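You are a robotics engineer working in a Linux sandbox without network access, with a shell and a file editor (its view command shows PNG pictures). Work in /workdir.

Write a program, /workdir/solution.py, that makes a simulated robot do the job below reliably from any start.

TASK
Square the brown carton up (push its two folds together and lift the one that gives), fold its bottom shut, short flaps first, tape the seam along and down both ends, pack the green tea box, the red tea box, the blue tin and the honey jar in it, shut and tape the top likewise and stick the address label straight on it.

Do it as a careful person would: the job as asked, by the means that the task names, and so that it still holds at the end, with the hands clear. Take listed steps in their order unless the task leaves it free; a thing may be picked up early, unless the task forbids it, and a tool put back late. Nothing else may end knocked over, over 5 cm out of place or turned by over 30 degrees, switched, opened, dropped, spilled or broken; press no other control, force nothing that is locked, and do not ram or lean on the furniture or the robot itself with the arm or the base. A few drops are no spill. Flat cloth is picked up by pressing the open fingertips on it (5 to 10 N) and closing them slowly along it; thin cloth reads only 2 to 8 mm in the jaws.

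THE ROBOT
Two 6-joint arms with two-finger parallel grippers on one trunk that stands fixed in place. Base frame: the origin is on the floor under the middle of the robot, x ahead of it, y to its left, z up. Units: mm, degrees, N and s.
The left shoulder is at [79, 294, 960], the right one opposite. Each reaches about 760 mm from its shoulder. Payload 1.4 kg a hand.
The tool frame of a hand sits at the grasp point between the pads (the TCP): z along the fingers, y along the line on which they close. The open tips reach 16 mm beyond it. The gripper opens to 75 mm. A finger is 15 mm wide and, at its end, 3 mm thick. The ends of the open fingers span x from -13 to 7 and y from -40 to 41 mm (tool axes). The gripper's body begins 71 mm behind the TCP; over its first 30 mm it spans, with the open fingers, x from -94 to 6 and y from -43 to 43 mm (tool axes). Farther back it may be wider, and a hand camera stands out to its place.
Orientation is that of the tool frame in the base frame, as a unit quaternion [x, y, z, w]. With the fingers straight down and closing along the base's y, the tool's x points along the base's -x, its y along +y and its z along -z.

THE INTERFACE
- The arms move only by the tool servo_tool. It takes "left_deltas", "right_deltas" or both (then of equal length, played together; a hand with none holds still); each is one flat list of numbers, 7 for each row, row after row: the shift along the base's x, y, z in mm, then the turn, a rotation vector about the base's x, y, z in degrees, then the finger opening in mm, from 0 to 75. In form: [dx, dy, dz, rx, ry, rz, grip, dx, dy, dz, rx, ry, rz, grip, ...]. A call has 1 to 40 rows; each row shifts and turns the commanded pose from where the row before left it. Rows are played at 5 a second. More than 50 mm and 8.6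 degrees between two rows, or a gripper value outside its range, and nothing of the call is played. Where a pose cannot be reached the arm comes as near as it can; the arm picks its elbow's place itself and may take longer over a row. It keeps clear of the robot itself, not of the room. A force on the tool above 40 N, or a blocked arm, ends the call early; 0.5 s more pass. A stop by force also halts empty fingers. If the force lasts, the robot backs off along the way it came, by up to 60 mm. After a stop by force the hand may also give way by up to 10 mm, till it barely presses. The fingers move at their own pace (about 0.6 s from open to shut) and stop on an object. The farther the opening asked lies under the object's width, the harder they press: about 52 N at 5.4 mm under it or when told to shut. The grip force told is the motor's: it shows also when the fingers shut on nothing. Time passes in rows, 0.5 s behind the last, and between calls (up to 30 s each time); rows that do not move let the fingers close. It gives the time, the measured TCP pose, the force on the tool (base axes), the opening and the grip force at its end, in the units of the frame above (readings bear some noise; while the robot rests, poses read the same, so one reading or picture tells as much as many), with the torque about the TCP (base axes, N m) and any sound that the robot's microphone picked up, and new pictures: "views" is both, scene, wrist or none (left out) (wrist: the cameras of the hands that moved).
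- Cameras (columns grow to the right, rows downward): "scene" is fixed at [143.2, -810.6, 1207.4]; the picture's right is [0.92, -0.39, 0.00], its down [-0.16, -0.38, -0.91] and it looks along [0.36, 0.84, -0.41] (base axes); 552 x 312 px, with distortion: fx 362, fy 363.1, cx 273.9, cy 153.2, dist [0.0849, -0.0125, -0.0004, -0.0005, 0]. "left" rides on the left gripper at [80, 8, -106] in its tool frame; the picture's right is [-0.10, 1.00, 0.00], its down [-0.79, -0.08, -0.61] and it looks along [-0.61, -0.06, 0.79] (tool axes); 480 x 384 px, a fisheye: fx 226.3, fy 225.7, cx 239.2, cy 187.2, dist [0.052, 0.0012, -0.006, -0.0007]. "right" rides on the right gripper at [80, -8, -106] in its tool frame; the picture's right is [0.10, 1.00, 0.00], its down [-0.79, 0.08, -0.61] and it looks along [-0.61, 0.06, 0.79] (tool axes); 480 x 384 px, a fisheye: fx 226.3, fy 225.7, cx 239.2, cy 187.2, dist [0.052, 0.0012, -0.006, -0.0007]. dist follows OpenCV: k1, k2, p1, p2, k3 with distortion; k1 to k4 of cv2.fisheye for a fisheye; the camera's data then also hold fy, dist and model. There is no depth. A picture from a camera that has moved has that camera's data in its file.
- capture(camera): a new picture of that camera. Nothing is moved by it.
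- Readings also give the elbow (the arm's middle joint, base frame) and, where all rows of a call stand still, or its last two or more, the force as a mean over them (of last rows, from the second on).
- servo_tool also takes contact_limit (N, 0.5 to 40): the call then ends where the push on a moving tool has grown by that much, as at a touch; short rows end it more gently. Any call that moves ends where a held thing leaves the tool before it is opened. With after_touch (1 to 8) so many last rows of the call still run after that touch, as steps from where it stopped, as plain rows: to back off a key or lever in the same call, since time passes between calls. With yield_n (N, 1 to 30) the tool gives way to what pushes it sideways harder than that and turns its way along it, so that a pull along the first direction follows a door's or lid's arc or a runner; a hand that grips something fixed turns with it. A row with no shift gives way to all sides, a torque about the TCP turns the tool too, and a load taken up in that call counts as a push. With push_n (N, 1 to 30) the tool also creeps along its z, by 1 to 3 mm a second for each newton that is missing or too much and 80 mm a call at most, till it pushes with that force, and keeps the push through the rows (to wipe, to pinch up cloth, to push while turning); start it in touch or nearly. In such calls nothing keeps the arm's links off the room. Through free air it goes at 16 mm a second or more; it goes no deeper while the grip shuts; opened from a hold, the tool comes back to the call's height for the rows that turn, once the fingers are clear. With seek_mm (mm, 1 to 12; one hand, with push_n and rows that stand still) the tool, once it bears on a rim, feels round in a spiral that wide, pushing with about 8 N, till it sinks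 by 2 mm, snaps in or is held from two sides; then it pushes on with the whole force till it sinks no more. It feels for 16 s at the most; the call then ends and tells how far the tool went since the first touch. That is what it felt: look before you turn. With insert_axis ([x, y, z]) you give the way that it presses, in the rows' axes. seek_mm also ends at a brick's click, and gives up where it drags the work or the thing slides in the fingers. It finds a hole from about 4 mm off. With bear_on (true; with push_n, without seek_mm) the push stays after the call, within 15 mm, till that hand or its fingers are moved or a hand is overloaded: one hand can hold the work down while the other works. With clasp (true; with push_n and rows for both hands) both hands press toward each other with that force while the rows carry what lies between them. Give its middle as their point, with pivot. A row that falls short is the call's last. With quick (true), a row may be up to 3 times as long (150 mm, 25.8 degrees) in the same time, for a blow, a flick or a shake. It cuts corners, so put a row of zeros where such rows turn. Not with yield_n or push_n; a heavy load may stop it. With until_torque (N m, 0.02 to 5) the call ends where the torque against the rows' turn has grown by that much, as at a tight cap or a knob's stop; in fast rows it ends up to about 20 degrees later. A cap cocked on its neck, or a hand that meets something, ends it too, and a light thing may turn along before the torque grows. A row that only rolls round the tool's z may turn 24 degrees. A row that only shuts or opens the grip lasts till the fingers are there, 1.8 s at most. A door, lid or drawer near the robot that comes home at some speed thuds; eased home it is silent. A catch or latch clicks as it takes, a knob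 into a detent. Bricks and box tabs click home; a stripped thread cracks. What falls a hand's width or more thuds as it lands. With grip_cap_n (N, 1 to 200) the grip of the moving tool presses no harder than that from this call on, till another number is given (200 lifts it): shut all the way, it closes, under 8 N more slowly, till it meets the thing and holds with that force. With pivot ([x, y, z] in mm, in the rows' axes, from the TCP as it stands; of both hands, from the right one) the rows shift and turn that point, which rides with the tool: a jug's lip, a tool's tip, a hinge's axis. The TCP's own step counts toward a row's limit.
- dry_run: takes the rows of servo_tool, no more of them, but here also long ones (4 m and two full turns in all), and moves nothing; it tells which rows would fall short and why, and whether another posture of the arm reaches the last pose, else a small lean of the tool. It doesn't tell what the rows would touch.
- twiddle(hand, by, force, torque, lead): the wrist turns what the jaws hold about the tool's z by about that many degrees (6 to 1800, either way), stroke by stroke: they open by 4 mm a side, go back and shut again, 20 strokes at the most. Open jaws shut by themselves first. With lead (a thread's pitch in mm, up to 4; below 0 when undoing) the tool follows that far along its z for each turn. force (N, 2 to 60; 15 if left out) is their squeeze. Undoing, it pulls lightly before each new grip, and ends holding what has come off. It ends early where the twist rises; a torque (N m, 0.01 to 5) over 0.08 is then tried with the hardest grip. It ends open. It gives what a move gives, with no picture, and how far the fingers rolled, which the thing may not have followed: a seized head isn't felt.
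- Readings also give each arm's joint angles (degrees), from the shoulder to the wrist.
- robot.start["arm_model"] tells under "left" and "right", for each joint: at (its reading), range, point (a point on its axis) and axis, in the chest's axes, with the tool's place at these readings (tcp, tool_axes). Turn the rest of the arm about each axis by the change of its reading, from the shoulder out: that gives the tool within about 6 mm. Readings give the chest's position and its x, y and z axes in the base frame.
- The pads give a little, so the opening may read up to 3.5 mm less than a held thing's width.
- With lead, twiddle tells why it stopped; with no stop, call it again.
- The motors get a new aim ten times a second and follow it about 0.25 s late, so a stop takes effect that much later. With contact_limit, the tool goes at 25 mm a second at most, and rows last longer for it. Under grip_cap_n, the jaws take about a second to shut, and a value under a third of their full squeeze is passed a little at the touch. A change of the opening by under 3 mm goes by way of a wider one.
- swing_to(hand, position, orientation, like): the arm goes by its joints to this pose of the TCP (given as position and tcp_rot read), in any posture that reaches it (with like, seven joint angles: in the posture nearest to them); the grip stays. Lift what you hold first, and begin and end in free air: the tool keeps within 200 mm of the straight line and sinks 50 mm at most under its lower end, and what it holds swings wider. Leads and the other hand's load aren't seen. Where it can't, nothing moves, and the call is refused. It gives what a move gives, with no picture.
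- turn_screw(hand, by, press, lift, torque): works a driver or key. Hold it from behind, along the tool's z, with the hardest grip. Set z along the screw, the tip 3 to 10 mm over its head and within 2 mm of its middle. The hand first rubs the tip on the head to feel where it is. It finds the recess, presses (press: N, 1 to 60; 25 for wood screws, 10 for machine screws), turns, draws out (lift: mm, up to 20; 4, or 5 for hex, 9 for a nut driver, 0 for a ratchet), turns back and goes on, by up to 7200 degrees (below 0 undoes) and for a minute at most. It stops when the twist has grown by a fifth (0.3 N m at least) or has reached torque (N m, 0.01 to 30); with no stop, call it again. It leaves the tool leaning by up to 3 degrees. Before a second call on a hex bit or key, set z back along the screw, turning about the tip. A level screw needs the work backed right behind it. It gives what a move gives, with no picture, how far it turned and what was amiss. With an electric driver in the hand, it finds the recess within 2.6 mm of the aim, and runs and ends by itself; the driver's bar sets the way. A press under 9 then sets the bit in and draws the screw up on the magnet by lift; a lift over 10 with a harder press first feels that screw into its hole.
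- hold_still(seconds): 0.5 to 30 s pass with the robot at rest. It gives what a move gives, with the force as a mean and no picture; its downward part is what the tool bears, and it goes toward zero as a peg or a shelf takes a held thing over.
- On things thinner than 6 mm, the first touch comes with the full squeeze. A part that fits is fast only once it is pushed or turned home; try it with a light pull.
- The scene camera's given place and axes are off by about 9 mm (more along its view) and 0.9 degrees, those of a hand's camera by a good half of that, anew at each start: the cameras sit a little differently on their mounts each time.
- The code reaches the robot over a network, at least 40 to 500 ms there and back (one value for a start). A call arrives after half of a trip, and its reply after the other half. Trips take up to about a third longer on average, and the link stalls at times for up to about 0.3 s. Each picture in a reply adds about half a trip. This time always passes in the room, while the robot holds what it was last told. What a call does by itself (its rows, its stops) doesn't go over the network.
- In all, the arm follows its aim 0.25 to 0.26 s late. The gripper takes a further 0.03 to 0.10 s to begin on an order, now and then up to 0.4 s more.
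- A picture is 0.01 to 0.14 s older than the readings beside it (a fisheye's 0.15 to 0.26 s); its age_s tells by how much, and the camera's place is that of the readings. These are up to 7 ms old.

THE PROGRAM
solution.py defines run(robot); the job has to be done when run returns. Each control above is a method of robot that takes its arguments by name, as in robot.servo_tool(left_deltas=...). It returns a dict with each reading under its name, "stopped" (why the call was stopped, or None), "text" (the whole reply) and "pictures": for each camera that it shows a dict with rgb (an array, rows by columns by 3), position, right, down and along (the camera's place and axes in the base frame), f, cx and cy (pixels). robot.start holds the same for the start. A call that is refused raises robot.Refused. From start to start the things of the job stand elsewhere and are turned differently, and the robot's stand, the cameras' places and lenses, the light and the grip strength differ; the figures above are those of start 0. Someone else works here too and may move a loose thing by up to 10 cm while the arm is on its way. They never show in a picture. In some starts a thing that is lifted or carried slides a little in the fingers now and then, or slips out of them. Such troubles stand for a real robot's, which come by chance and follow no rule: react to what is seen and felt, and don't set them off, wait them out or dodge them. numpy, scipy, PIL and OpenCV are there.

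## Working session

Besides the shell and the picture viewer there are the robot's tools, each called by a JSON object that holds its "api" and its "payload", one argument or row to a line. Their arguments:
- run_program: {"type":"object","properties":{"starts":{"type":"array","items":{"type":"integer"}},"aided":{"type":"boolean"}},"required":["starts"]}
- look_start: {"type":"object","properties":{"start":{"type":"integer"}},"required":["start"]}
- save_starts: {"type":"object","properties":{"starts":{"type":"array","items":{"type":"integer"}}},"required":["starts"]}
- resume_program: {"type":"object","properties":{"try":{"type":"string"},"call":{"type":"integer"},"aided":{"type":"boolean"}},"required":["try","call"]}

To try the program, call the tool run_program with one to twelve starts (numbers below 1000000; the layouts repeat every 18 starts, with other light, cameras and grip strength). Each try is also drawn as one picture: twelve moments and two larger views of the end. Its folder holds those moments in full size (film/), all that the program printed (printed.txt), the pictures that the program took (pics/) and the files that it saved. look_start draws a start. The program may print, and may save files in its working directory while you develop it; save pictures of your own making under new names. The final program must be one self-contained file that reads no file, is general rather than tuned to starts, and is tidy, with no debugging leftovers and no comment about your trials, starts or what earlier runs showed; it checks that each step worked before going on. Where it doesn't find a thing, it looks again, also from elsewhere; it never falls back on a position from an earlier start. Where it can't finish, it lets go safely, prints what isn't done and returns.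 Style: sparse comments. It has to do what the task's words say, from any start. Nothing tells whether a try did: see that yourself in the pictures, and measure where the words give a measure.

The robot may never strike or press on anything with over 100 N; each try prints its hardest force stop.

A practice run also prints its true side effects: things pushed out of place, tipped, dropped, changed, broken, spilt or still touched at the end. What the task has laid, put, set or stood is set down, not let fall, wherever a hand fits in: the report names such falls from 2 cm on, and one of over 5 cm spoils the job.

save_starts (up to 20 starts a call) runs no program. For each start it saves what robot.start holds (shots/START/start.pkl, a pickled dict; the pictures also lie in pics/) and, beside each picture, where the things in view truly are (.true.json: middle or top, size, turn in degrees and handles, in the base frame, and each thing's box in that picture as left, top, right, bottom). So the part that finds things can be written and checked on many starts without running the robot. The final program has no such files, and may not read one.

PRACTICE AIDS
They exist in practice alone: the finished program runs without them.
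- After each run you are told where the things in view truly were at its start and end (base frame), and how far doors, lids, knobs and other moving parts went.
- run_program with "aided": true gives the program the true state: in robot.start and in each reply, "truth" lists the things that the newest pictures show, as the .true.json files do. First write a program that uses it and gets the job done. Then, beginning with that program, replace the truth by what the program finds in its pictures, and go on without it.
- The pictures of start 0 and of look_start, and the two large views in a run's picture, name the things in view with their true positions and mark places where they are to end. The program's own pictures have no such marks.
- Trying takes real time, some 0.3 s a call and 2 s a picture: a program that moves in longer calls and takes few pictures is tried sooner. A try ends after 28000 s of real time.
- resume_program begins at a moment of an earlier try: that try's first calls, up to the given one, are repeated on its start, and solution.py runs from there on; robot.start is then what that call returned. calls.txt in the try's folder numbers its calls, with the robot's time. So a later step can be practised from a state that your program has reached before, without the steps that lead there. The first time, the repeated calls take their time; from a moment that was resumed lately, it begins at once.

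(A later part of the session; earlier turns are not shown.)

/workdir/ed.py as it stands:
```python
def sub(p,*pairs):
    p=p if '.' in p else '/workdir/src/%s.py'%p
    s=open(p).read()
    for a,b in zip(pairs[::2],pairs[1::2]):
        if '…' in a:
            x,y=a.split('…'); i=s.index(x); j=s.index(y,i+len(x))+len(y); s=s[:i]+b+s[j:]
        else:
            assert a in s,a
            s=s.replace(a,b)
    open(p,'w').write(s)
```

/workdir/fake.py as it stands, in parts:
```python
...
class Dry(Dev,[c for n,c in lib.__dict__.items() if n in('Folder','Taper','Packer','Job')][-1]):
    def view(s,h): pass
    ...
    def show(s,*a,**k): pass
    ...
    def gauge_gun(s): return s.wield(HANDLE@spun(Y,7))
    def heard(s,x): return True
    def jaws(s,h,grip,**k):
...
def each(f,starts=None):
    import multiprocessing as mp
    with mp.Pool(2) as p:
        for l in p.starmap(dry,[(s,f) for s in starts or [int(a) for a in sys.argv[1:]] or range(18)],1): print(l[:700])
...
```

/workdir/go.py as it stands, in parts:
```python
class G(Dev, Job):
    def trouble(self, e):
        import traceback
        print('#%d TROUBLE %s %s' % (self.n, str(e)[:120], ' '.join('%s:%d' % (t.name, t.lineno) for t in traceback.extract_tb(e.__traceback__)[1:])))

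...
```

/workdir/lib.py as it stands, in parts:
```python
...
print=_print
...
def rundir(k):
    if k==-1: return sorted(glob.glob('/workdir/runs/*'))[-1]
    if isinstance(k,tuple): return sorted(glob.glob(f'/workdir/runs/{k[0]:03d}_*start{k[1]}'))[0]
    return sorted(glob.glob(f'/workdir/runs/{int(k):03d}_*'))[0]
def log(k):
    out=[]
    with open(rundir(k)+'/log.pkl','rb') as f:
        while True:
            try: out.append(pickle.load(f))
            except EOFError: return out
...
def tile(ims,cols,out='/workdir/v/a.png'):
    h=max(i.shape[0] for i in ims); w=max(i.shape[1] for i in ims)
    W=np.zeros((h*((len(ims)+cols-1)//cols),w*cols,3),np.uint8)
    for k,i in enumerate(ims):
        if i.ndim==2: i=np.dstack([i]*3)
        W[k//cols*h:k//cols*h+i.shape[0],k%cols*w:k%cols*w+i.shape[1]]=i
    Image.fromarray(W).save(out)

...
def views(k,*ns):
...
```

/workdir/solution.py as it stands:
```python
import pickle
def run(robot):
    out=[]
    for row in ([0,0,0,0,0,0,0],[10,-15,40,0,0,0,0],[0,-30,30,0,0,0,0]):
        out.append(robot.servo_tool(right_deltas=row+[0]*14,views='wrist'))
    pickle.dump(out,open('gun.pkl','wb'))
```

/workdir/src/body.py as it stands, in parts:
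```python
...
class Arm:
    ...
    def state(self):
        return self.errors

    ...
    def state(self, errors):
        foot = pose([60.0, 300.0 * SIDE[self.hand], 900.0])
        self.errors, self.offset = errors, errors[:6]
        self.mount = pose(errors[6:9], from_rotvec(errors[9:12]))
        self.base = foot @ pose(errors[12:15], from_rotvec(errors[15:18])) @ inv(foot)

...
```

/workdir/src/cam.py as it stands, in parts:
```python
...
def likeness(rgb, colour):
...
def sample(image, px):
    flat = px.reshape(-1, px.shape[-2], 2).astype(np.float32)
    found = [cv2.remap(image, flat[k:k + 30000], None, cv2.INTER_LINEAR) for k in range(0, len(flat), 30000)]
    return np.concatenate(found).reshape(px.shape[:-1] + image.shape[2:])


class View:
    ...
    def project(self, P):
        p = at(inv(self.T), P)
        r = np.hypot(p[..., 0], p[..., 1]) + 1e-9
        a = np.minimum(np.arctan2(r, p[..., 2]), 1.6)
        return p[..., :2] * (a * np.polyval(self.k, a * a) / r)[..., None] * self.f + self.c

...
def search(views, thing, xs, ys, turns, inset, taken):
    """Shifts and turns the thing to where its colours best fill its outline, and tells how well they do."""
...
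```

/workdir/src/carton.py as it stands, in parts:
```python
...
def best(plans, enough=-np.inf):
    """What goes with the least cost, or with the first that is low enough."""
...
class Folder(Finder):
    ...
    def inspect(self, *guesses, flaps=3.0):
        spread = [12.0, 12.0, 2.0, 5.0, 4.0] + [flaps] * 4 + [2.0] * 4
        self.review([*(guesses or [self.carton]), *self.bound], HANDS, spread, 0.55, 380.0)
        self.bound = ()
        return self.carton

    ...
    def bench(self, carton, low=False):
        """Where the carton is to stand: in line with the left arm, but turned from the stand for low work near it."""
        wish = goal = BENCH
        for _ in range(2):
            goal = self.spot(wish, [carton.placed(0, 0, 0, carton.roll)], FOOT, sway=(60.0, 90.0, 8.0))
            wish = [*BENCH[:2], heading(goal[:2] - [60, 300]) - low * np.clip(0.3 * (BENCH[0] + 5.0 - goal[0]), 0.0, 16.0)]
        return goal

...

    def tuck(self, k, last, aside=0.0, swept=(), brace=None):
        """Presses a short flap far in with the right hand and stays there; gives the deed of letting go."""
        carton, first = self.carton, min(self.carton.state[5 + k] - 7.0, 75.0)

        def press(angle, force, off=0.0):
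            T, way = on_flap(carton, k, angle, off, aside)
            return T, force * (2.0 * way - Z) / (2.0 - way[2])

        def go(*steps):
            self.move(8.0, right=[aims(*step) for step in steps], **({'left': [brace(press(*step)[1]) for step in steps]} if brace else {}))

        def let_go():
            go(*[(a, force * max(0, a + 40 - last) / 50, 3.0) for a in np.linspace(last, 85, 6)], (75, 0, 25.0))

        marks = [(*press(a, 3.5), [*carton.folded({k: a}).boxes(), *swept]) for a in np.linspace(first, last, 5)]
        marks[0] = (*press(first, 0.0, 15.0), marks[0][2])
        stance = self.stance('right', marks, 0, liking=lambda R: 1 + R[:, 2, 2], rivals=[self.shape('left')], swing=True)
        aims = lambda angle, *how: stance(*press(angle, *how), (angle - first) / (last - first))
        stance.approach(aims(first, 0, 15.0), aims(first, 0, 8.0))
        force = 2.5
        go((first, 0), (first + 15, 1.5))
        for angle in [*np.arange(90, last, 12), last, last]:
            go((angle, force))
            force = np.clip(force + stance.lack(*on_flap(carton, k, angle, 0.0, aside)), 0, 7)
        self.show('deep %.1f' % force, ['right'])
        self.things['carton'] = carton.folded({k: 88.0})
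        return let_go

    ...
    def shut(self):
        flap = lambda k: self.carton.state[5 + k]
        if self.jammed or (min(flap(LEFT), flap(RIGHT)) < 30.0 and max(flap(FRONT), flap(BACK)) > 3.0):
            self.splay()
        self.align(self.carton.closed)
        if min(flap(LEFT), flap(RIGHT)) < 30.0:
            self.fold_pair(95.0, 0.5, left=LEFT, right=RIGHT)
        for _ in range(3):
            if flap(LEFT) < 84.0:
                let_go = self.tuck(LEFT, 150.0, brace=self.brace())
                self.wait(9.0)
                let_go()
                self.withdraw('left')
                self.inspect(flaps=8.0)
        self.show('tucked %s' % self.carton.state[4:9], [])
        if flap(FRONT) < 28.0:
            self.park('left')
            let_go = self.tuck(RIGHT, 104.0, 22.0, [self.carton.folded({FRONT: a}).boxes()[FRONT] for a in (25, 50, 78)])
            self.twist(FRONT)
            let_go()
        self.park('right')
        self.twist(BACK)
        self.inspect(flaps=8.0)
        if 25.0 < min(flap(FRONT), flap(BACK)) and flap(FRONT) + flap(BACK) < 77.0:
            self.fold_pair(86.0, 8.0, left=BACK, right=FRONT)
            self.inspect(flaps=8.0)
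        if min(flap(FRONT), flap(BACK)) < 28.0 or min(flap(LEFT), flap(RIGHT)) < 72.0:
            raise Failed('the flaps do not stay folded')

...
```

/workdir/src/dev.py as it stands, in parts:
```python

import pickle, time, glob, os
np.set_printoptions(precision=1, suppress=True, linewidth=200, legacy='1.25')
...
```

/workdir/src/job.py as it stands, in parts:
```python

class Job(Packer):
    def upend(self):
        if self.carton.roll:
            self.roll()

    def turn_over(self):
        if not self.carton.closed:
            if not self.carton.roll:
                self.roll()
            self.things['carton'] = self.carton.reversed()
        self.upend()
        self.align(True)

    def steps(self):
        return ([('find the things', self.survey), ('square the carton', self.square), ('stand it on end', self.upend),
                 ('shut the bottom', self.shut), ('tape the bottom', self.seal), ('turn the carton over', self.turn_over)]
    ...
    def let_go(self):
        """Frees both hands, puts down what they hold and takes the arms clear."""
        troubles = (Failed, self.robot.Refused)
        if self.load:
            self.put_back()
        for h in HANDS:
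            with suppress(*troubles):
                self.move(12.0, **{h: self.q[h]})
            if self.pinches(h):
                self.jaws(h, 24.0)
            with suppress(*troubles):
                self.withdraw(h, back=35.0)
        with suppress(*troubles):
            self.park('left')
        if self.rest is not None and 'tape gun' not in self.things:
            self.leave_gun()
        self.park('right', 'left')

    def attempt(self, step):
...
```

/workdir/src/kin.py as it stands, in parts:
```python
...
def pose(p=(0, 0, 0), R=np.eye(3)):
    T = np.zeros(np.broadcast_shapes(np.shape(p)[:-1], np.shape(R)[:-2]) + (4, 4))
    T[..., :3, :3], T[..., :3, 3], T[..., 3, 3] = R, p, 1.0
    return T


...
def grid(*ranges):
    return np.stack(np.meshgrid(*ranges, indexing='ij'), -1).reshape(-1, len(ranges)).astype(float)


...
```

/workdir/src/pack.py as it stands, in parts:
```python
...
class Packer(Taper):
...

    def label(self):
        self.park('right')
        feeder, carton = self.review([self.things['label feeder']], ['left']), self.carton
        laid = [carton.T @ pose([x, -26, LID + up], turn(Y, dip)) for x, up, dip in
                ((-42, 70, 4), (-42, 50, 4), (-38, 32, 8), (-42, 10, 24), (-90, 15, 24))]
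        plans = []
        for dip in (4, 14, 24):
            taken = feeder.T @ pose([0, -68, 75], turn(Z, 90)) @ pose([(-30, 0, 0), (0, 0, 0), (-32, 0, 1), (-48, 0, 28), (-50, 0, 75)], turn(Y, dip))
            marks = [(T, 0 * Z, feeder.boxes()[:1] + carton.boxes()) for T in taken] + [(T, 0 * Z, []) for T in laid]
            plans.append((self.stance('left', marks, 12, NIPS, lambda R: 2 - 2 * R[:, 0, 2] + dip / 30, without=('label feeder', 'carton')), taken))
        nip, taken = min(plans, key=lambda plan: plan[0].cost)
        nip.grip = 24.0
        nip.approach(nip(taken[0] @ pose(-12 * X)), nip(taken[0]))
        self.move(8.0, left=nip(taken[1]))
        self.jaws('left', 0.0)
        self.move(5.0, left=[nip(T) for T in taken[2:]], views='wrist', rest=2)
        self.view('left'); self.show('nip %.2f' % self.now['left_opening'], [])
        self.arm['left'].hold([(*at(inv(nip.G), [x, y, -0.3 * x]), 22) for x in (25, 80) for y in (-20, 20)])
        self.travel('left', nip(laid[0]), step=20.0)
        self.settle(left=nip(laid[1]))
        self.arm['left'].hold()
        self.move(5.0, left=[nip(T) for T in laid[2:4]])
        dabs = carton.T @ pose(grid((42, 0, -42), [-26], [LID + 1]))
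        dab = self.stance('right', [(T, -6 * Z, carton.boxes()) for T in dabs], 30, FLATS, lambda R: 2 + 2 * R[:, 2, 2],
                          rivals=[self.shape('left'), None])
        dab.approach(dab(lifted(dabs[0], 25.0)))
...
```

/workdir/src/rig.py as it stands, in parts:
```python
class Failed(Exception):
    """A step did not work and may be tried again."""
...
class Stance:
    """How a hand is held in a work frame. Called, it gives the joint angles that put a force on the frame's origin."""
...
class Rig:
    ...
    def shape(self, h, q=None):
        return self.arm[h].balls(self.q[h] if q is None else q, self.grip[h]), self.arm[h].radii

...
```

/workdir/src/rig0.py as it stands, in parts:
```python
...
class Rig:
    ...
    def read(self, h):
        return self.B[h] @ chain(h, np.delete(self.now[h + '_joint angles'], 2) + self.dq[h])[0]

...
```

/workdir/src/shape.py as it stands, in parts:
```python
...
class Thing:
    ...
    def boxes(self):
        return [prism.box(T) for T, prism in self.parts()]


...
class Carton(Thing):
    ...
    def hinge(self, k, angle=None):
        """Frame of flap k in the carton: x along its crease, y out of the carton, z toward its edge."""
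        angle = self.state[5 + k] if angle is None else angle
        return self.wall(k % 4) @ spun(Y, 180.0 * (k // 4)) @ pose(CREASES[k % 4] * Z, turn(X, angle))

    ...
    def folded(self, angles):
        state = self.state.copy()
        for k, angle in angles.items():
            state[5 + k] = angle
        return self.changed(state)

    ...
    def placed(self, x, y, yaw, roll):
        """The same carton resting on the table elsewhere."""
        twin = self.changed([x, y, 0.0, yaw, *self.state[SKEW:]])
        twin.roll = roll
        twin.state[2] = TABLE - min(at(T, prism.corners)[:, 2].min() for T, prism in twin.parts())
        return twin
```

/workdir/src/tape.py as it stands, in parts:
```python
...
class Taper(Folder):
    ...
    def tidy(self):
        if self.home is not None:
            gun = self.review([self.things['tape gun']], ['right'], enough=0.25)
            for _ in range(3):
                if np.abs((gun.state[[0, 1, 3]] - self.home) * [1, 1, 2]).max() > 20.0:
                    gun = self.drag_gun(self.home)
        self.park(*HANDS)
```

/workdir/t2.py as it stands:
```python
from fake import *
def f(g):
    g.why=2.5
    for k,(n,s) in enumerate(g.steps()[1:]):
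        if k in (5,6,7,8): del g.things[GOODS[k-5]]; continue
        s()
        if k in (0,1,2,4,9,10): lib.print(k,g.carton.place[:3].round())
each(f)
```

```bash
cd /workdir && cat > t.py <<'E'
from ed import sub
sub('carton',
"    def tuck(self, k, last, aside=0.0, swept=(), brace=None):","    def tuck(self, k, last, aside=0.0, swept=(), rival=None, brace=None):",
"rivals=[self.shape('left')], swing=True)\n        aims = lambda angle","swing=True,\n                             rivals=[self.shape('left')] * 4 + [rival or self.shape('left')])\n        aims = lambda angle",
'''    def twist(self, k):…        stance.grip = 36.0
''','''    def twisting(self, k, rival):
        """How to pinch a long flap at its left end, the frames there and the angles through which it can be turned."""
        carton, end = self.carton, 1 if k == FRONT else -1
        frame = lambda angle: carton.T @ carton.hinge(k, angle) @ pose([102 * end, 0, 65])
        rest, plans = [b for i, b in enumerate(carton.boxes()) if i != k], []
        for last in (78, 70, 63):
            angles = np.linspace(carton.state[5 + k], last, 13)
            stance = self.stance('left', [(frame(a), -5 * Z, rest) for a in angles[::3]], 3, PINCHES[end], rivals=[rival])
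            plans.append((stance.cost - last / 20, (stance, frame, angles)))
        return best(plans)

    def twist(self, k):
        """Creases a long flap, so that it stays half shut."""
        stance, frame, angles = self.twisting(k, self.shape('right'))
        carton, last, stance.grip = self.carton, angles[-1], 36.0
''',
'''            let_go = self.tuck(RIGHT, 104.0, 22.0, [self.carton.folded({FRONT: a}).boxes()[FRONT] for a in (25, 50, 78)])
''','''            stance, frame, angles = self.twisting(FRONT, None)
            rival = tuple(map(np.concatenate, zip(*[self.shape('left', stance(frame(a))) for a in angles[::6]])))
            let_go = self.tuck(RIGHT, 104.0, 22.0, [self.carton.folded({FRONT: a}).boxes()[FRONT] for a in (25, 50, 78)], rival)
''')
E
python3 t.py; cat > t.py <<'E'
from fake import *
def f(g):
    for n in GOODS: del g.things[n]
    st=g.stance; Stance.approach=lambda S,*a:(lib.print(inspect.stack()[1].function,S.hand[0],'%.1f'%S.cost,getattr(S,'why','')),lib._approach(S,*a)); g.why=1
    for i in range(2):
        c=g.carton; c.state[4:]=[90,47,0,94,0,90,90,90,90]; c=c.placed(0,0,0,0); g.things['carton']=c.placed(*g.bench(c,True)+g.dice.normal(size=3)*[6,6,2],0)
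        g.shut(); lib.print(g.carton.state[5:9].round())
each(f,[4,12,9,8])
E
python3 t.py
```

```text
4 cpu13 t182 tuck r 0.1; twist l 0.5; twist l 2.4 4:J4=0.4 4:carton25=0.5; [88. 37. 94. 45.]; tuck r 0.1; twist l 0.3; twist l 2.3 4:J4=0.4 4:carton25=0.5; [88. 37. 94. 45.]
12 cpu15 t222 tuck r 0.1; twist l 0.4; twist l 0.4; [88. 37. 94. 41.]; tuck r 0.1; twist l 0.4; twist l 0.4; fold_pair l 0.3; fold_pair r 0.0; [88. 50. 94. 50.]
9 cpu13 t180 tuck r 0.1; twist l 0.2; twist l 0.8; [88. 37. 94. 45.]; tuck r 0.1; twist l 0.3; twist l 1.0; [88. 41. 94. 45.]
8 cpu11 t177 tuck r 0.1; twist l 0.3; twist l 0.2; [88. 37. 94. 45.]; tuck r 0.1; twist l 0.2; twist l 0.4; [88. 41. 94. 45.]
```

```bash
cd /workdir && grep -hE " (nip|label) " runs/06[6]*/out.txt | cut -c1-60; cat > t.py <<'E'
from lib import *
import re
ims=[]
for st in (26,31,51):
    n=int(re.search(r'#(\d+) t\d+ nip',open(rundir((66,st))+'/out.txt').read()).group(1)); L=log((66,st))
    print([r['left_opening'] for r in L if n-1<=r['n']<=n+8], sorted({r['left_opening'] for r in L if r['n']<n-3 and r['left_opening']<1}))
    ims.append(views((66,st),n)[0].raw.astype(np.uint8)[:300:2,::2])
tile(ims,3)
E
python3 t.py; head -12 src/kin.py
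```

```text
#703 t1695 nip 0.20 dC[-1 -1 0][0 -0 -0] bt90 ft90 lt93 lw90
#724 t1740 label [2.4 -31.6 55.2] -0.7 dC[-2 -0 0][-0 -0 -0]
#683 t1656 nip 0.40 dC[-2 -1 -0][0 -0 0] bt90 ft90 lt92 rt90
#704 t1699 label [1.7 -26.5 55.2] -0.4 dC[-4 -1 -0][-0 -0 0]
#720 t1865 nip 0.30 dC[-2 -0 -0][-0 0 1] bt90 ft90 lt91 lw90
#741 t1912 label [-1.1 -26.5 55.2] -0.0 dC[-4 -0 0][-0 -0 1]
[0.2, 0.2, 0.2, 0.2, 0.2, 0.2, 0.2, 0.2, 0.2, 0.2] [0.0]
[0.4, 0.4, 0.4, 0.4, 0.4, 0.4, 0.4, 0.4, 0.4, 0.4] [0.0]
[0.3, 0.3, 0.3, 0.3, 0.3, 0.3, 0.3, 0.3, 0.3, 0.3] [0.0]
import copy
from contextlib import suppress

import cv2
import numpy as np
from scipy.ndimage import gaussian_filter1d
from scipy.spatial.transform import Rotation as Rot

HANDS = ('left', 'right')
SIDE = {'left': 1.0, 'right': -1.0}
X, Y, Z = np.eye(3)
```

View /workdir/v/a.png

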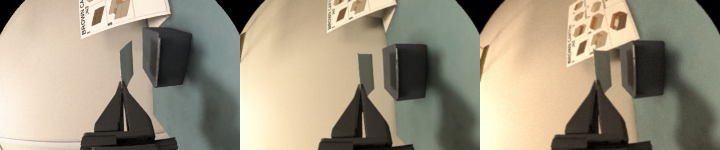

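```bash
cd /workdir && cat > t.py <<'E'
from ed import sub
sub('pack',
'''        self.view('left'); self.show('nip %.2f' % self.now['left_opening'], [])
''','''        view = self.view('left')
        bed = sample(view.rgb, view.project(at(feeder.T, grid((-25, 0, 25), (-35, -10, 15), [75]))))
        self.show('nip %.2f %.2f' % (self.now['left_opening'], likeness(bed, WHITE).mean()), [])
        if not self.now['left_opening'] and likeness(bed, WHITE).mean() > 0.2:
            raise Failed('the label is not in the hand')
''')
sub('job',
'''        troubles = (Failed, self.robot.Refused)
''','',
"suppress(*troubles)","suppress(*self.troubles)",
'''class Job(Packer):
''','''class Job(Packer):
    """Takes the steps in order and tries again what goes wrong."""

    @property
    def troubles(self):
        return Failed, self.robot.Refused

''',
'''            except (Failed, self.robot.Refused) as trouble:…                    raise
''','''            except self.troubles:
                self.trouble(sys.exc_info()[1])
                for _ in range(3):
                    with suppress(*self.troubles):
                        self.let_go()
                        break
                if not tries_left:
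                    raise
''')
sub('dev',"import pickle, time, glob, os","import pickle, time, glob, os, sys")
sub('cam',"    fit.last = (J, miss…whose)\n","")
open('src/main.py','w').write('''

def run(robot):
    job = Job(robot)
    steps = job.steps()
    for k, (_, step) in enumerate(steps):
        try:
            job.attempt(step)
        except (Unfinished, *job.troubles) as trouble:
            with suppress(*job.troubles):
                job.tidy()
                steps.pop()
            print(f'Stopped: {trouble}. Not done:', ', '.join(name for name, _ in steps[k:]))
            return
    print('The carton is packed, taped and labelled.')
''')
open('fin','w').write('''#!/bin/bash
cd /workdir; cat src/{kin,body,shape,cam,rig,find,carton,tape,pack,job,main}.py | grep -vE "^ *self\\.(show|trouble)\\(" > ${1:-solution.py}; python3 -c "import ast,sys; ast.parse(open('${1:-solution.py}').read())"; wc -l ${1:-solution.py}
''')
E
python3 t.py; chmod +x fin; ./fin /tmp/final.py; grep -n "show(\|trouble(" /tmp/final.py; python3 t2.py 14 16 0 17 2 10; ./mk 0 14
```

```text
1962 /tmp/final.py
11:13:11
multiprocessing.pool.RemoteTraceback: 
"""
Traceback (most recent call last):
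  File "/workdir/fake.py", line 32, in dry
    try: g.park(*HANDS); f(g)
                         ~^^^
  File "/workdir/t2.py", line 6, in f
    s()
    ~^^
  File "/workdir/src/pack.py", line 159, in label
    bed = sample(view.rgb, view.project(at(feeder.T, grid((-25, 0, 25), (-35, -10, 15), [75]))))
                 ^^^^^^^^
AttributeError: 'NoneType' object has no attribute 'rgb'
"""

The above exception was the direct cause of the following exception:

Traceback (most recent call last):
  File "/workdir/t2.py", line 8, in <module>
    each(f)
    ~~~~^^^
  File "/workdir/fake.py", line 44, in each
    for l in p.starmap(dry,[(s,f) for s in starts or [int(a) for a in sys.argv[1:]] or range(18)],1): print(l[:700])
             ~~~~~~~~~^^^^^^^^^^^^^^^^^^^^^^^^^^^^^^^^^^^^^^^^^^^^^^^^^^^^^^^^^^^^^^^^^^^^^^^^^^^^^^
AttributeError: 'NoneType' object has no attribute 'rgb'
```

```bash
cd /workdir && cat > t.py <<'E'
from ed import sub
sub('pack',
'''        view = self.view('left')
…WHITE).mean() > 0.2:
''','''        if not self.nipped(feeder):
''',
'''    def label(self):
''','''    def nipped(self, feeder):
        """Whether the label is felt in the fingers or at least no longer shows on the feeder."""
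        view = self.view('left')
        bed = sample(view.rgb, view.project(at(feeder.T, grid((-25, 0, 25), (-35, -10, 15), [75]))))
        self.show('nip %.2f %.2f' % (self.now['left_opening'], likeness(bed, WHITE).mean()), [])
        return self.now['left_opening'] > 0.0 or likeness(bed, WHITE).mean() < 0.2

    def label(self):
''')
sub('fake.py',"    def heard(","    def nipped(s,x): return True\n    def heard(")
E
python3 t.py; python3 t2.py 14 16 0 17 2 10; ./mk 0 14
```

```text
14 cpu64 t932 0 [ 492. -206. -92.]; 1 [ 412. -170. -53.]; 2 [ 412. -170. -53.]; 4 [ 412. -170. -55.]; 9 [ 412. -170. -55.]; 10 [ 412. -170. -55.]
16 cpu65 t932 0 [ 449. -233. -100.]; 1 [ 414. -180. -54.]; 2 [ 414. -180. -54.]; 4 [ 413. -180. -54.]; 9 [ 413. -180. -54.]; 10 [ 413. -180. -54.]
0 cpu64 t925 0 [ 459. -105. -85.]; 1 [ 412. -170. -53.]; 2 [ 412. -170. -53.]; 4 [ 412. -170. -55.]; 9 [ 412. -170. -55.]; 10 [ 412. -170. -55.]
17 cpu68 t1000 0 [ 440. -161. -75.]; 1 [ 412. -170. -53.]; 2 [ 412. -170. -53.]; 4 [ 412. -170. -55.]; 9 [ 412. -170. -55.]; 10 [ 412. -170. -55.]
2 cpu68 t931 0 [ 396. -235. -100.]; 1 [ 412. -170. -53.]; 2 [ 412. -170. -53.]; 4 [ 412. -170. -55.]; 9 [ 412. -170. -55.]; 10 [ 412. -170. -55.]
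10 cpu65 t927 0 [ 410. -199. -89.]; 1 [ 412. -170. -53.]; 2 [ 412. -170. -53.]; 4 [ 412. -170. -55.]; 9 [ 412. -170. -55.]; 10 [ 412. -170. -55.]
11:16:35
```

{"api": "run_program", "payload": {
  "starts": [18,20,23,24,28,32,34,35,57,58,63,65],
  "aided": true
}}

```text
start 18: the program ran to its end; ended at 1977 s after 767 calls; force stops 0; side effects: none; picture: runs/069_start18/film.png
truly, at the start (base frame, mm): brown carton middle [430.0, -130.0, 742.0], turned -79.0 degrees; green tea box middle [384.0, 87.0, 760.0], turned -159.0 degrees; brown carton inside top [386.0, -139.0, 818.0], turned -79.0 degrees; red tea box middle [380.0, 195.0, 760.0], turned -153.0 degrees; blue tin middle [530.0, 76.0, 760.0], turned -5.0 degrees; honey jar middle [532.0, 250.0, 760.0], turned 75.0 degrees; address label middle [664.0, 185.0, 815.0], turned -104.0 degrees; brown carton left bottom flap middle [340.0, -112.0, 748.0], turned to 0.0 degrees (shut 90.0, open 0.0); brown carton front bottom flap middle [342.0, -147.0, 742.0], turned to 0.0 degrees (shut 90.0, open 0.0); brown carton left wall middle [423.0, -96.0, 748.0], turned to 2.0 degrees (shut 90.0, open 0.0); brown carton back bottom flap middle [371.0, -294.0, 751.0], turned to 0.0 degrees (shut 90.0, open 0.0); brown carton left top flap middle [506.0, -80.0, 748.0], turned to 0.0 degrees (shut 90.0, open 0.0); brown carton back wall middle [458.0, -278.0, 751.0], turned to 178.0 degrees (shut 90.0, open 0.0); brown carton front top flap middle [517.0, -114.0, 742.0], turned to 0.0 degrees (shut 90.0, open 0.0); brown carton right bottom flap middle [381.0, -328.0, 744.0], turned to -0.0 degrees (shut 90.0, open 0.0); brown carton right wall middle [464.0, -312.0, 744.0], turned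 to 2.0 degrees (shut 90.0, open 0.0)
truly, at the end (base frame, mm): brown carton middle [466.0, -130.0, 792.0], turned -58.0 degrees; address label middle [383.0, -186.0, 845.0], turned -148.0 degrees; brown carton right top flap middle [440.0, -233.0, 839.0], turned to 89.9 degrees (shut 90.0, open 0.0); brown carton back top flap middle [368.0, -191.0, 843.0], turned to 90.1 degrees (shut 90.0, open 0.0); brown carton right wall middle [460.0, -265.0, 792.0], turned to 90.0 degrees (shut 90.0, open 0.0); brown carton back wall middle [336.0, -212.0, 792.0], turned to 90.0 degrees (shut 90.0, open 0.0); red tape gun middle [519.0, -453.0, 769.0], turned 31.0 degrees; brown carton front top flap middle [433.0, -150.0, 843.0], turned to 90.2 degrees (shut 90.0, open 0.0); brown carton left top flap middle [361.0, -108.0, 837.0], turned to 93.6 degrees (shut 90.0, open 0.0); brown carton left wall middle [341.0, -76.0, 792.0], turned to 90.0 degrees (shut 90.0, open 0.0)
truly, parts that move: brown carton left bottom flap turns from 90 (shut) to 0 (open) degrees: 0 at the start, 0 to 151.5 on the way, 89.7 at the end; brown carton front bottom flap turns from 90 (shut) to 0 (open) degrees: 0 at the start, -1.5 to 90.3 on the way, 90 at the end; brown carton left wall turns from 90 (shut) to 0 (open) degrees: 2 at the start, 2 to 131.4 on the way, 90 at the end; brown carton back bottom flap turns from 90 (shut) to 0 (open) degrees: 0 at the start, -9.3 to 90.3 on the way, 90 at the end; brown carton left top flap turns from 90 (shut) to 0 (open) degrees: 0 at the start, 0 to 155.2 on the way, 93.6 at the end; brown carton back wall turns from 90 (shut) to 0 (open) degrees: 178 at the start, 48.6 to 178 on the way, 90 at the end; brown carton front top flap turns from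 90 (shut) to 0 (open) degrees: 0 at the start, -20.8 to 90.3 on the way, 90.2 at the end; brown carton right bottom flap turns from 90 (shut) to 0 (open) degrees: -0 at the start, -0 to 100.1 on the way, 89.7 at the end

start 20: the program ran to its end; ended at 461 s after 172 calls; force stops 2, the hardest at 40 N; side effects: none; picture: runs/069_start20/film.png
truly, at the start (base frame, mm): brown carton middle [339.0, -205.0, 742.0], turned -90.0 degrees; green tea box middle [265.0, 30.0, 760.0], turned 63.0 degrees; brown carton inside top [294.0, -205.0, 818.0], turned -90.0 degrees; red tea box middle [258.0, 168.0, 760.0], turned -179.0 degrees; blue tin middle [379.0, 20.0, 760.0], turned -56.0 degrees; honey jar middle [513.0, -66.0, 760.0], turned -116.0 degrees; address label middle [484.0, 60.0, 815.0], turned -90.0 degrees; brown carton left wall middle [339.0, -170.0, 748.0], turned to 2.0 degrees (shut 90.0, open 0.0); brown carton left bottom flap middle [254.0, -170.0, 748.0], turned to 0.0 degrees (shut 90.0, open 0.0); brown carton front bottom flap middle [250.0, -205.0, 742.0], turned to 0.0 degrees (shut 90.0, open 0.0); brown carton left top flap middle [424.0, -170.0, 748.0], turned to 0.0 degrees (shut 90.0, open 0.0); brown carton front top flap middle [428.0, -205.0, 742.0], turned to 0.0 degrees (shut 90.0, open 0.0); label feeder middle [510.0, 60.0, 777.0], turned -90.0 degrees; brown carton back wall middle [339.0, -355.0, 751.0], turned to 178.0 degrees (shut 90.0, open 0.0); brown carton back bottom flap middle [250.0, -355.0, 751.0], turned to 0.0 degrees (shut 90.0, open 0.0); brown carton back top flap middle [428.0, -355.0, 751.0], turned to 0.0 degrees (shut 90.0, open 0.0)
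truly, at the end (base frame, mm): green tea box middle [265.0, 30.0, 760.0], turned 63.0 degrees; brown carton inside top [353.0, -208.0, 819.0], turned -110.0 degrees; red tea box middle [258.0, 168.0, 760.0], turned -179.0 degrees; blue tin middle [379.0, 20.0, 760.0], turned -56.0 degrees; honey jar middle [513.0, -66.0, 760.0], turned -116.0 degrees; address label middle [484.0, 60.0, 815.0], turned -90.0 degrees; brown carton back wall middle [344.0, -365.0, 751.0], turned to 178.0 degrees (shut 90.0, open 0.0); brown carton right wall middle [332.0, -398.0, 744.0], turned to 2.0 degrees (shut 90.0, open 0.0); brown carton right top flap middle [412.0, -426.0, 744.0], turned to -0.0 degrees (shut 90.0, open 0.0); brown carton back top flap middle [427.0, -395.0, 751.0], turned to 0.0 degrees (shut 90.0, open 0.0); brown carton right bottom flap middle [252.0, -369.0, 744.0], turned to -0.0 degrees (shut 90.0, open 0.0); brown carton back bottom flap middle [260.0, -334.0, 751.0], turned to 0.0 degrees (shut 90.0, open 0.0); red tape gun middle [368.0, -616.0, 769.0], turned 10.0 degrees; brown carton front top flap middle [478.0, -254.0, 742.0], turned to 0.0 degrees (shut 90.0, open 0.0); brown carton left wall middle [406.0, -191.0, 748.0], turned to 2.0 degrees (shut 90.0, open 0.0); brown carton front bottom flap middle [311.0, -193.0, 742.0], turned to -0.0 degrees (shut 90.0, open 0.0)
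truly, parts that move: brown carton left wall turns from 90 (shut) to 0 (open) degrees: 2 at the start, 2 to 2 on the way, 2 at the end; brown carton left bottom flap turns from 90 (shut) to 0 (open) degrees: 0 at the start, 0 to 0 on the way, 0 at the end; brown carton front bottom flap turns from 90 (shut) to 0 (open) degrees: 0 at the start, 0 to 0.1 on the way, -0 at the end; brown carton left top flap turns from 90 (shut) to 0 (open) degrees: 0 at the start, 0 to 0 on the way, 0 at the end; brown carton front top flap turns from 90 (shut) to 0 (open) degrees: 0 at the start, 0 to 0 on the way, 0 at the end; brown carton back wall turns from 90 (shut) to 0 (open) degrees: 178 at the start, 178 to 178 on the way, 178 at the end; brown carton back bottom flap turns from 90 (shut) to 0 (open) degrees: 0 at the start, 0 to 0 on the way, 0 at the end; brown carton back top flap turns from 90 (shut) to 0 (open) degrees: 0 at the start, 0 to 0 on the way, 0 at the end

start 23: the program ran to its end; ended at 1280 s after 493 calls; force stops 0; side effects: napkin was pushed out of place; picture: runs/069_start23/film.png
truly, at the start (base frame, mm): brown carton middle [439.0, -55.0, 742.0], turned -90.0 degrees; green tea box middle [348.0, 119.0, 760.0], turned 2.0 degrees; brown carton inside top [394.0, -55.0, 818.0], turned -90.0 degrees; red tea box middle [351.0, 217.0, 760.0], turned -63.0 degrees; blue tin middle [503.0, 328.0, 760.0], turned 79.0 degrees; honey jar middle [433.0, 265.0, 760.0], turned -179.0 degrees; address label middle [584.0, 210.0, 815.0], turned -90.0 degrees; brown carton front bottom flap middle [350.0, -55.0, 742.0], turned to 0.0 degrees (shut 90.0, open 0.0); brown carton left bottom flap middle [354.0, -20.0, 748.0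], turned to 0.0 degrees (shut 90.0, open 0.0); brown carton left wall middle [439.0, -20.0, 748.0], turned to 2.0 degrees (shut 90.0, open 0.0); brown carton back bottom flap middle [350.0, -205.0, 751.0], turned to 0.0 degrees (shut 90.0, open 0.0); brown carton back wall middle [439.0, -205.0, 751.0], turned to 178.0 degrees (shut 90.0, open 0.0); brown carton right bottom flap middle [354.0, -240.0, 744.0], turned to -0.0 degrees (shut 90.0, open 0.0); brown carton right wall middle [439.0, -240.0, 744.0], turned to 2.0 degrees (shut 90.0, open 0.0); brown carton left top flap middle [524.0, -20.0, 748.0], turned to 0.0 degrees (shut 90.0, open 0.0); brown carton front top flap middle [528.0, -55.0, 742.0], turned to 0.0 degrees (shut 90.0, open 0.0)
truly, at the end (base frame, mm): brown carton middle [365.0, -212.0, 866.0], turned -52.0 degrees; green tea box middle [348.0, 119.0, 760.0], turned 2.0 degrees; brown carton inside top [426.0, -165.0, 911.0], turned -52.0 degrees; red tea box middle [351.0, 217.0, 760.0], turned -63.0 degrees; blue tin middle [503.0, 328.0, 760.0], turned 79.0 degrees; honey jar middle [433.0, 265.0, 760.0], turned -179.0 degrees; address label middle [584.0, 210.0, 815.0], turned -90.0 degrees; brown carton front bottom flap middle [387.0, -195.0, 943.0], turned to 47.5 degrees (shut 90.0, open 0.0); brown carton right bottom flap middle [471.0, -223.0, 916.0], turned to 86.5 degrees (shut 90.0, open 0.0); brown carton right wall middle [494.0, -254.0, 866.0], turned to 89.7 degrees (shut 90.0, open 0.0); red tape gun middle [450.0, -563.0, 767.0], turned 165.0 degrees; brown carton back bottom flap middle [466.0, -134.0, 945.0], turned to 43.5 degrees (shut 90.0, open 0.0); brown carton front top flap middle [366.0, -211.0, 778.0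], turned to 1.2 degrees (shut 90.0, open 0.0); brown carton right top flap middle [494.0, -253.0, 782.0], turned to 1.0 degrees (shut 90.0, open 0.0); brown carton left bottom flap middle [381.0, -107.0, 912.0], turned to 92.5 degrees (shut 90.0, open 0.0); red napkin middle [370.0, -646.0, 752.0], its own corners [[464.0, -690.0, 741.0], [434.0, -759.0, 738.0], [325.0, -759.0, 714.0], [370.0, -626.0, 741.0]], 33% lying open
truly, parts that move: brown carton front bottom flap turns from 90 (shut) to 0 (open) degrees: 0 at the start, -2.5 to 90.3 on the way, 47.5 at the end; brown carton left bottom flap turns from 90 (shut) to 0 (open) degrees: 0 at the start, 0 to 154.1 on the way, 92.5 at the end; brown carton left wall turns from 90 (shut) to 0 (open) degrees: 2 at the start, 2 to 129 on the way, 89.7 at the end; brown carton back bottom flap turns from 90 (shut) to 0 (open) degrees: 0 at the start, -10.4 to 90.3 on the way, 43.5 at the end; brown carton back wall turns from 90 (shut) to 0 (open) degrees: 178 at the start, 51 to 178 on the way, 90.3 at the end; brown carton right bottom flap turns from 90 (shut) to 0 (open) degrees: -0 at the start, -2.2 to 99.9 on the way, 86.5 at the end; brown carton right wall turns from 90 (shut) to 0 (open) degrees: 2 at the start, 2 to 129 on the way, 89.7 at the end; brown carton left top flap turns from 90 (shut) to 0 (open) degrees: 0 at the start, 0 to 0 on the way, 0 at the end

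start 24: the program ran to its end; ended at 982 s after 425 calls; force stops 1, the hardest at 40 N; side effects: none; picture: runs/069_start24/film.png
truly, at the start (base frame, mm): brown carton middle [343.0, -116.0, 742.0], turned -94.0 degrees; green tea box middle [424.0, 91.0, 760.0], turned 62.0 degrees; brown carton inside top [299.0, -112.0, 818.0], turned -94.0 degrees; red tea box middle [299.0, 158.0, 760.0], turned 25.0 degrees; blue tin middle [367.0, 287.0, 760.0], turned 7.0 degrees; honey jar middle [281.0, 68.0, 760.0], turned -1.0 degrees; address label middle [549.0, 156.0, 815.0], turned -120.0 degrees; brown carton left bottom flap middle [261.0, -74.0, 748.0], turned to 0.0 degrees (shut 90.0, open 0.0); brown carton front bottom flap middle [254.0, -109.0, 742.0], turned to 0.0 degrees (shut 90.0, open 0.0); brown carton left wall middle [346.0, -81.0, 748.0], turned to 2.0 degrees (shut 90.0, open 0.0); brown carton back bottom flap middle [243.0, -258.0, 751.0], turned to 0.0 degrees (shut 90.0, open 0.0); brown carton back wall middle [332.0, -265.0, 751.0], turned to 178.0 degrees (shut 90.0, open 0.0); brown carton left top flap middle [430.0, -87.0, 748.0], turned to 0.0 degrees (shut 90.0, open 0.0); brown carton front top flap middle [432.0, -122.0, 742.0], turned to 0.0 degrees (shut 90.0, open 0.0); label feeder middle [572.0, 143.0, 777.0], turned -120.0 degrees; brown carton right bottom flap middle [244.0, -294.0, 744.0], turned to -0.0 degrees (shut 90.0, open 0.0)
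truly, at the end (base frame, mm): brown carton middle [355.0, -199.0, 866.0], turned -41.0 degrees; green tea box middle [424.0, 91.0, 760.0], turned 62.0 degrees; brown carton inside top [405.0, -141.0, 911.0], turned -41.0 degrees; red tea box middle [299.0, 158.0, 760.0], turned 25.0 degrees; blue tin middle [367.0, 287.0, 760.0], turned 7.0 degrees; honey jar middle [281.0, 68.0, 760.0], turned -1.0 degrees; address label middle [549.0, 156.0, 815.0], turned -120.0 degrees; brown carton front bottom flap middle [375.0, -176.0, 941.0], turned to 51.8 degrees (shut 90.0, open 0.0); brown carton right bottom flap middle [461.0, -189.0, 915.0], turned to 87.2 degrees (shut 90.0, open 0.0); brown carton right wall middle [490.0, -214.0, 866.0], turned to 90.0 degrees (shut 90.0, open 0.0); brown carton front top flap middle [356.0, -198.0, 778.0], turned to 1.4 degrees (shut 90.0, open 0.0); brown carton back bottom flap middle [435.0, -106.0, 940.0], turned to 53.2 degrees (shut 90.0, open 0.0); brown carton left bottom flap middle [349.0, -93.0, 912.0], turned to 91.4 degrees (shut 90.0, open 0.0); brown carton right top flap middle [490.0, -214.0, 782.0], turned to -0.0 degrees (shut 90.0, open 0.0); red tape gun middle [594.0, -552.0, 769.0], turned 120.0 degrees; brown carton left wall middle [321.0, -68.0, 866.0], turned to 90.0 degrees (shut 90.0, open 0.0)
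truly, parts that move: brown carton left bottom flap turns from 90 (shut) to 0 (open) degrees: 0 at the start, 0 to 151.9 on the way, 91.4 at the end; brown carton front bottom flap turns from 90 (shut) to 0 (open) degrees: 0 at the start, -2.8 to 90.3 on the way, 51.8 at the end; brown carton left wall turns from 90 (shut) to 0 (open) degrees: 2 at the start, 2 to 132.9 on the way, 90 at the end; brown carton back bottom flap turns from 90 (shut) to 0 (open) degrees: 0 at the start, -8.2 to 90.3 on the way, 53.2 at the end; brown carton back wall turns from 90 (shut) to 0 (open) degrees: 178 at the start, 47.1 to 178 on the way, 89.5 at the end; brown carton left top flap turns from 90 (shut) to 0 (open) degrees: 0 at the start, 0 to 0 on the way, 0 at the end; brown carton front top flap turns from 90 (shut) to 0 (open) degrees: 0 at the start, -5.5 to 1.8 on the way, 1.4 at the end; brown carton right bottom flap turns from 90 (shut) to 0 (open) degrees: -0 at the start, -0 to 99.7 on the way, 87.2 at the end

start 28: the program ran to its end; ended at 1897 s after 749 calls; force stops 0; side effects: none; picture: runs/069_start28/film.png
truly, at the start (base frame, mm): brown carton middle [362.0, -166.0, 742.0], turned -84.0 degrees; green tea box middle [391.0, 185.0, 760.0], turned -161.0 degrees; brown carton inside top [318.0, -170.0, 818.0], turned -84.0 degrees; red tea box middle [238.0, 136.0, 760.0], turned 26.0 degrees; blue tin middle [400.0, 80.0, 760.0], turned 10.0 degrees; honey jar middle [506.0, 158.0, 760.0], turned -4.0 degrees; address label middle [484.0, 60.0, 815.0], turned -90.0 degrees; brown carton left bottom flap middle [274.0, -140.0, 748.0], turned to 0.0 degrees (shut 90.0, open 0.0); brown carton left wall middle [359.0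, -131.0, 748.0], turned to 2.0 degrees (shut 90.0, open 0.0); brown carton front bottom flap middle [274.0, -175.0, 742.0], turned to 0.0 degrees (shut 90.0, open 0.0); brown carton left top flap middle [443.0, -122.0, 748.0], turned to 0.0 degrees (shut 90.0, open 0.0); label feeder middle [510.0, 60.0, 777.0], turned -90.0 degrees; brown carton front top flap middle [451.0, -156.0, 742.0], turned to 0.0 degrees (shut 90.0, open 0.0); brown carton back bottom flap middle [290.0, -324.0, 751.0], turned to 0.0 degrees (shut 90.0, open 0.0); brown carton back wall middle [378.0, -315.0, 751.0], turned to 178.0 degrees (shut 90.0, open 0.0); brown carton right bottom flap middle [298.0, -359.0, 744.0], turned to -0.0 degrees (shut 90.0, open 0.0)
truly, at the end (base frame, mm): brown carton middle [468.0, -136.0, 792.0], turned -58.0 degrees; address label middle [386.0, -189.0, 845.0], turned -147.0 degrees; brown carton right top flap middle [442.0, -239.0, 839.0], turned to 89.9 degrees (shut 90.0, open 0.0); brown carton back top flap middle [370.0, -197.0, 843.0], turned to 90.1 degrees (shut 90.0, open 0.0); brown carton right wall middle [462.0, -272.0, 792.0], turned to 89.7 degrees (shut 90.0, open 0.0); brown carton back wall middle [338.0, -217.0, 792.0], turned to 90.3 degrees (shut 90.0, open 0.0); red tape gun middle [371.0, -617.0, 769.0], turned 9.0 degrees; brown carton front top flap middle [436.0, -156.0, 843.0], turned to 90.2 degrees (shut 90.0, open 0.0); brown carton left top flap middle [364.0, -114.0, 837.0], turned to 92.9 degrees (shut 90.0, open 0.0); brown carton back bottom flap middle [370.0, -197.0, 742.0], turned to 90.0 degrees (shut 90.0, open 0.0); carton leaflet middle [663.0, -300.0, 873.0], turned -90.0 degrees; brown carton left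 wall middle [344.0, -81.0, 792.0], turned to 89.7 degrees (shut 90.0, open 0.0)
truly, parts that move: brown carton left bottom flap turns from 90 (shut) to 0 (open) degrees: 0 at the start, 0 to 154.7 on the way, 89.7 at the end; brown carton left wall turns from 90 (shut) to 0 (open) degrees: 2 at the start, 2 to 129.2 on the way, 89.7 at the end; brown carton front bottom flap turns from 90 (shut) to 0 (open) degrees: 0 at the start, -2.8 to 90.3 on the way, 90 at the end; brown carton left top flap turns from 90 (shut) to 0 (open) degrees: 0 at the start, 0 to 153.6 on the way, 92.9 at the end; brown carton front top flap turns from 90 (shut) to 0 (open) degrees: 0 at the start, -8.5 to 90.3 on the way, 90.2 at the end; brown carton back bottom flap turns from 90 (shut) to 0 (open) degrees: 0 at the start, -8.8 to 90.3 on the way, 90 at the end; brown carton back wall turns from 90 (shut) to 0 (open) degrees: 178 at the start, 50.8 to 178 on the way, 90.3 at the end; brown carton right bottom flap turns from 90 (shut) to 0 (open) degrees: -0 at the start, -0.5 to 100.2 on the way, 89.7 at the end

start 32: the program ran to its end; ended at 1768 s after 733 calls; force stops 0; side effects: none; picture: runs/069_start32/film.png
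truly, at the start (base frame, mm): brown carton middle [484.0, -189.0, 742.0], turned -91.0 degrees; green tea box middle [437.0, 43.0, 760.0], turned 144.0 degrees; brown carton inside top [440.0, -188.0, 818.0], turned -91.0 degrees; red tea box middle [564.0, 10.0, 760.0], turned 17.0 degrees; blue tin middle [498.0, 157.0, 760.0], turned 111.0 degrees; honey jar middle [565.0, 248.0, 760.0], turned 3.0 degrees; address label middle [652.0, 144.0, 815.0], turned -79.0 degrees; brown carton left bottom flap middle [400.0, -153.0, 748.0], turned to 0.0 degrees (shut 90.0, open 0.0); brown carton front bottom flap middle [395.0, -188.0, 742.0], turned to 0.0 degrees (shut 90.0, open 0.0); brown carton left wall middle [485.0, -153.0, 748.0], turned to 2.0 degrees (shut 90.0, open 0.0); brown carton back bottom flap middle [394.0, -338.0, 751.0], turned to 0.0 degrees (shut 90.0, open 0.0); brown carton left top flap middle [570.0, -154.0, 748.0], turned to 0.0 degrees (shut 90.0, open 0.0); brown carton front top flap middle [573.0, -190.0, 742.0], turned to 0.0 degrees (shut 90.0, open 0.0); brown carton right bottom flap middle [397.0, -373.0, 744.0], turned to -0.0 degrees (shut 90.0, open 0.0); brown carton back wall middle [483.0, -338.0, 751.0], turned to 178.0 degrees (shut 90.0, open 0.0); brown carton right wall middle [482.0, -374.0, 744.0], turned to 2.0 degrees (shut 90.0, open 0.0)
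truly, at the end (base frame, mm): brown carton middle [477.0, -132.0, 792.0], turned -56.0 degrees; address label middle [398.0, -190.0, 845.0], turned -146.0 degrees; brown carton right top flap middle [454.0, -236.0, 839.0], turned to 89.9 degrees (shut 90.0, open 0.0); brown carton back top flap middle [381.0, -196.0, 843.0], turned to 90.0 degrees (shut 90.0, open 0.0); brown carton back wall middle [349.0, -218.0, 792.0], turned to 90.3 degrees (shut 90.0, open 0.0); brown carton right wall middle [475.0, -268.0, 792.0], turned to 89.7 degrees (shut 90.0, open 0.0); brown carton front top flap middle [445.0, -153.0, 843.0], turned to 90.2 degrees (shut 90.0, open 0.0); red tape gun middle [496.0, -592.0, 769.0], turned 17.0 degrees; brown carton left top flap middle [372.0, -113.0, 838.0], turned to 92.0 degrees (shut 90.0, open 0.0); brown carton back bottom flap middle [381.0, -196.0, 742.0], turned to 90.0 degrees (shut 90.0, open 0.0); brown carton left wall middle [351.0, -82.0, 792.0], turned to 89.7 degrees (shut 90.0, open 0.0)
truly, parts that move: brown carton left bottom flap turns from 90 (shut) to 0 (open) degrees: 0 at the start, 0 to 153.7 on the way, 89.7 at the end; brown carton front bottom flap turns from 90 (shut) to 0 (open) degrees: 0 at the start, -3.1 to 90.3 on the way, 90 at the end; brown carton left wall turns from 90 (shut) to 0 (open) degrees: 2 at the start, 2 to 129.6 on the way, 89.7 at the end; brown carton back bottom flap turns from 90 (shut) to 0 (open) degrees: 0 at the start, -9.2 to 90.3 on the way, 90 at the end; brown carton left top flap turns from 90 (shut) to 0 (open) degrees: 0 at the start, 0 to 152.4 on the way, 92 at the end; brown carton front top flap turns from 90 (shut) to 0 (open) degrees: 0 at the start, -9.8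 to 90.3 on the way, 90.2 at the end; brown carton right bottom flap turns from 90 (shut) to 0 (open) degrees: -0 at the start, -0 to 101.5 on the way, 89.7 at the end; brown carton back wall turns from 90 (shut) to 0 (open) degrees: 178 at the start, 50.4 to 178 on the way, 90.3 at the end

start 34: the program ran to its end; ended at 2005 s after 834 calls; force stops 0; side effects: none; picture: runs/069_start34/film.png
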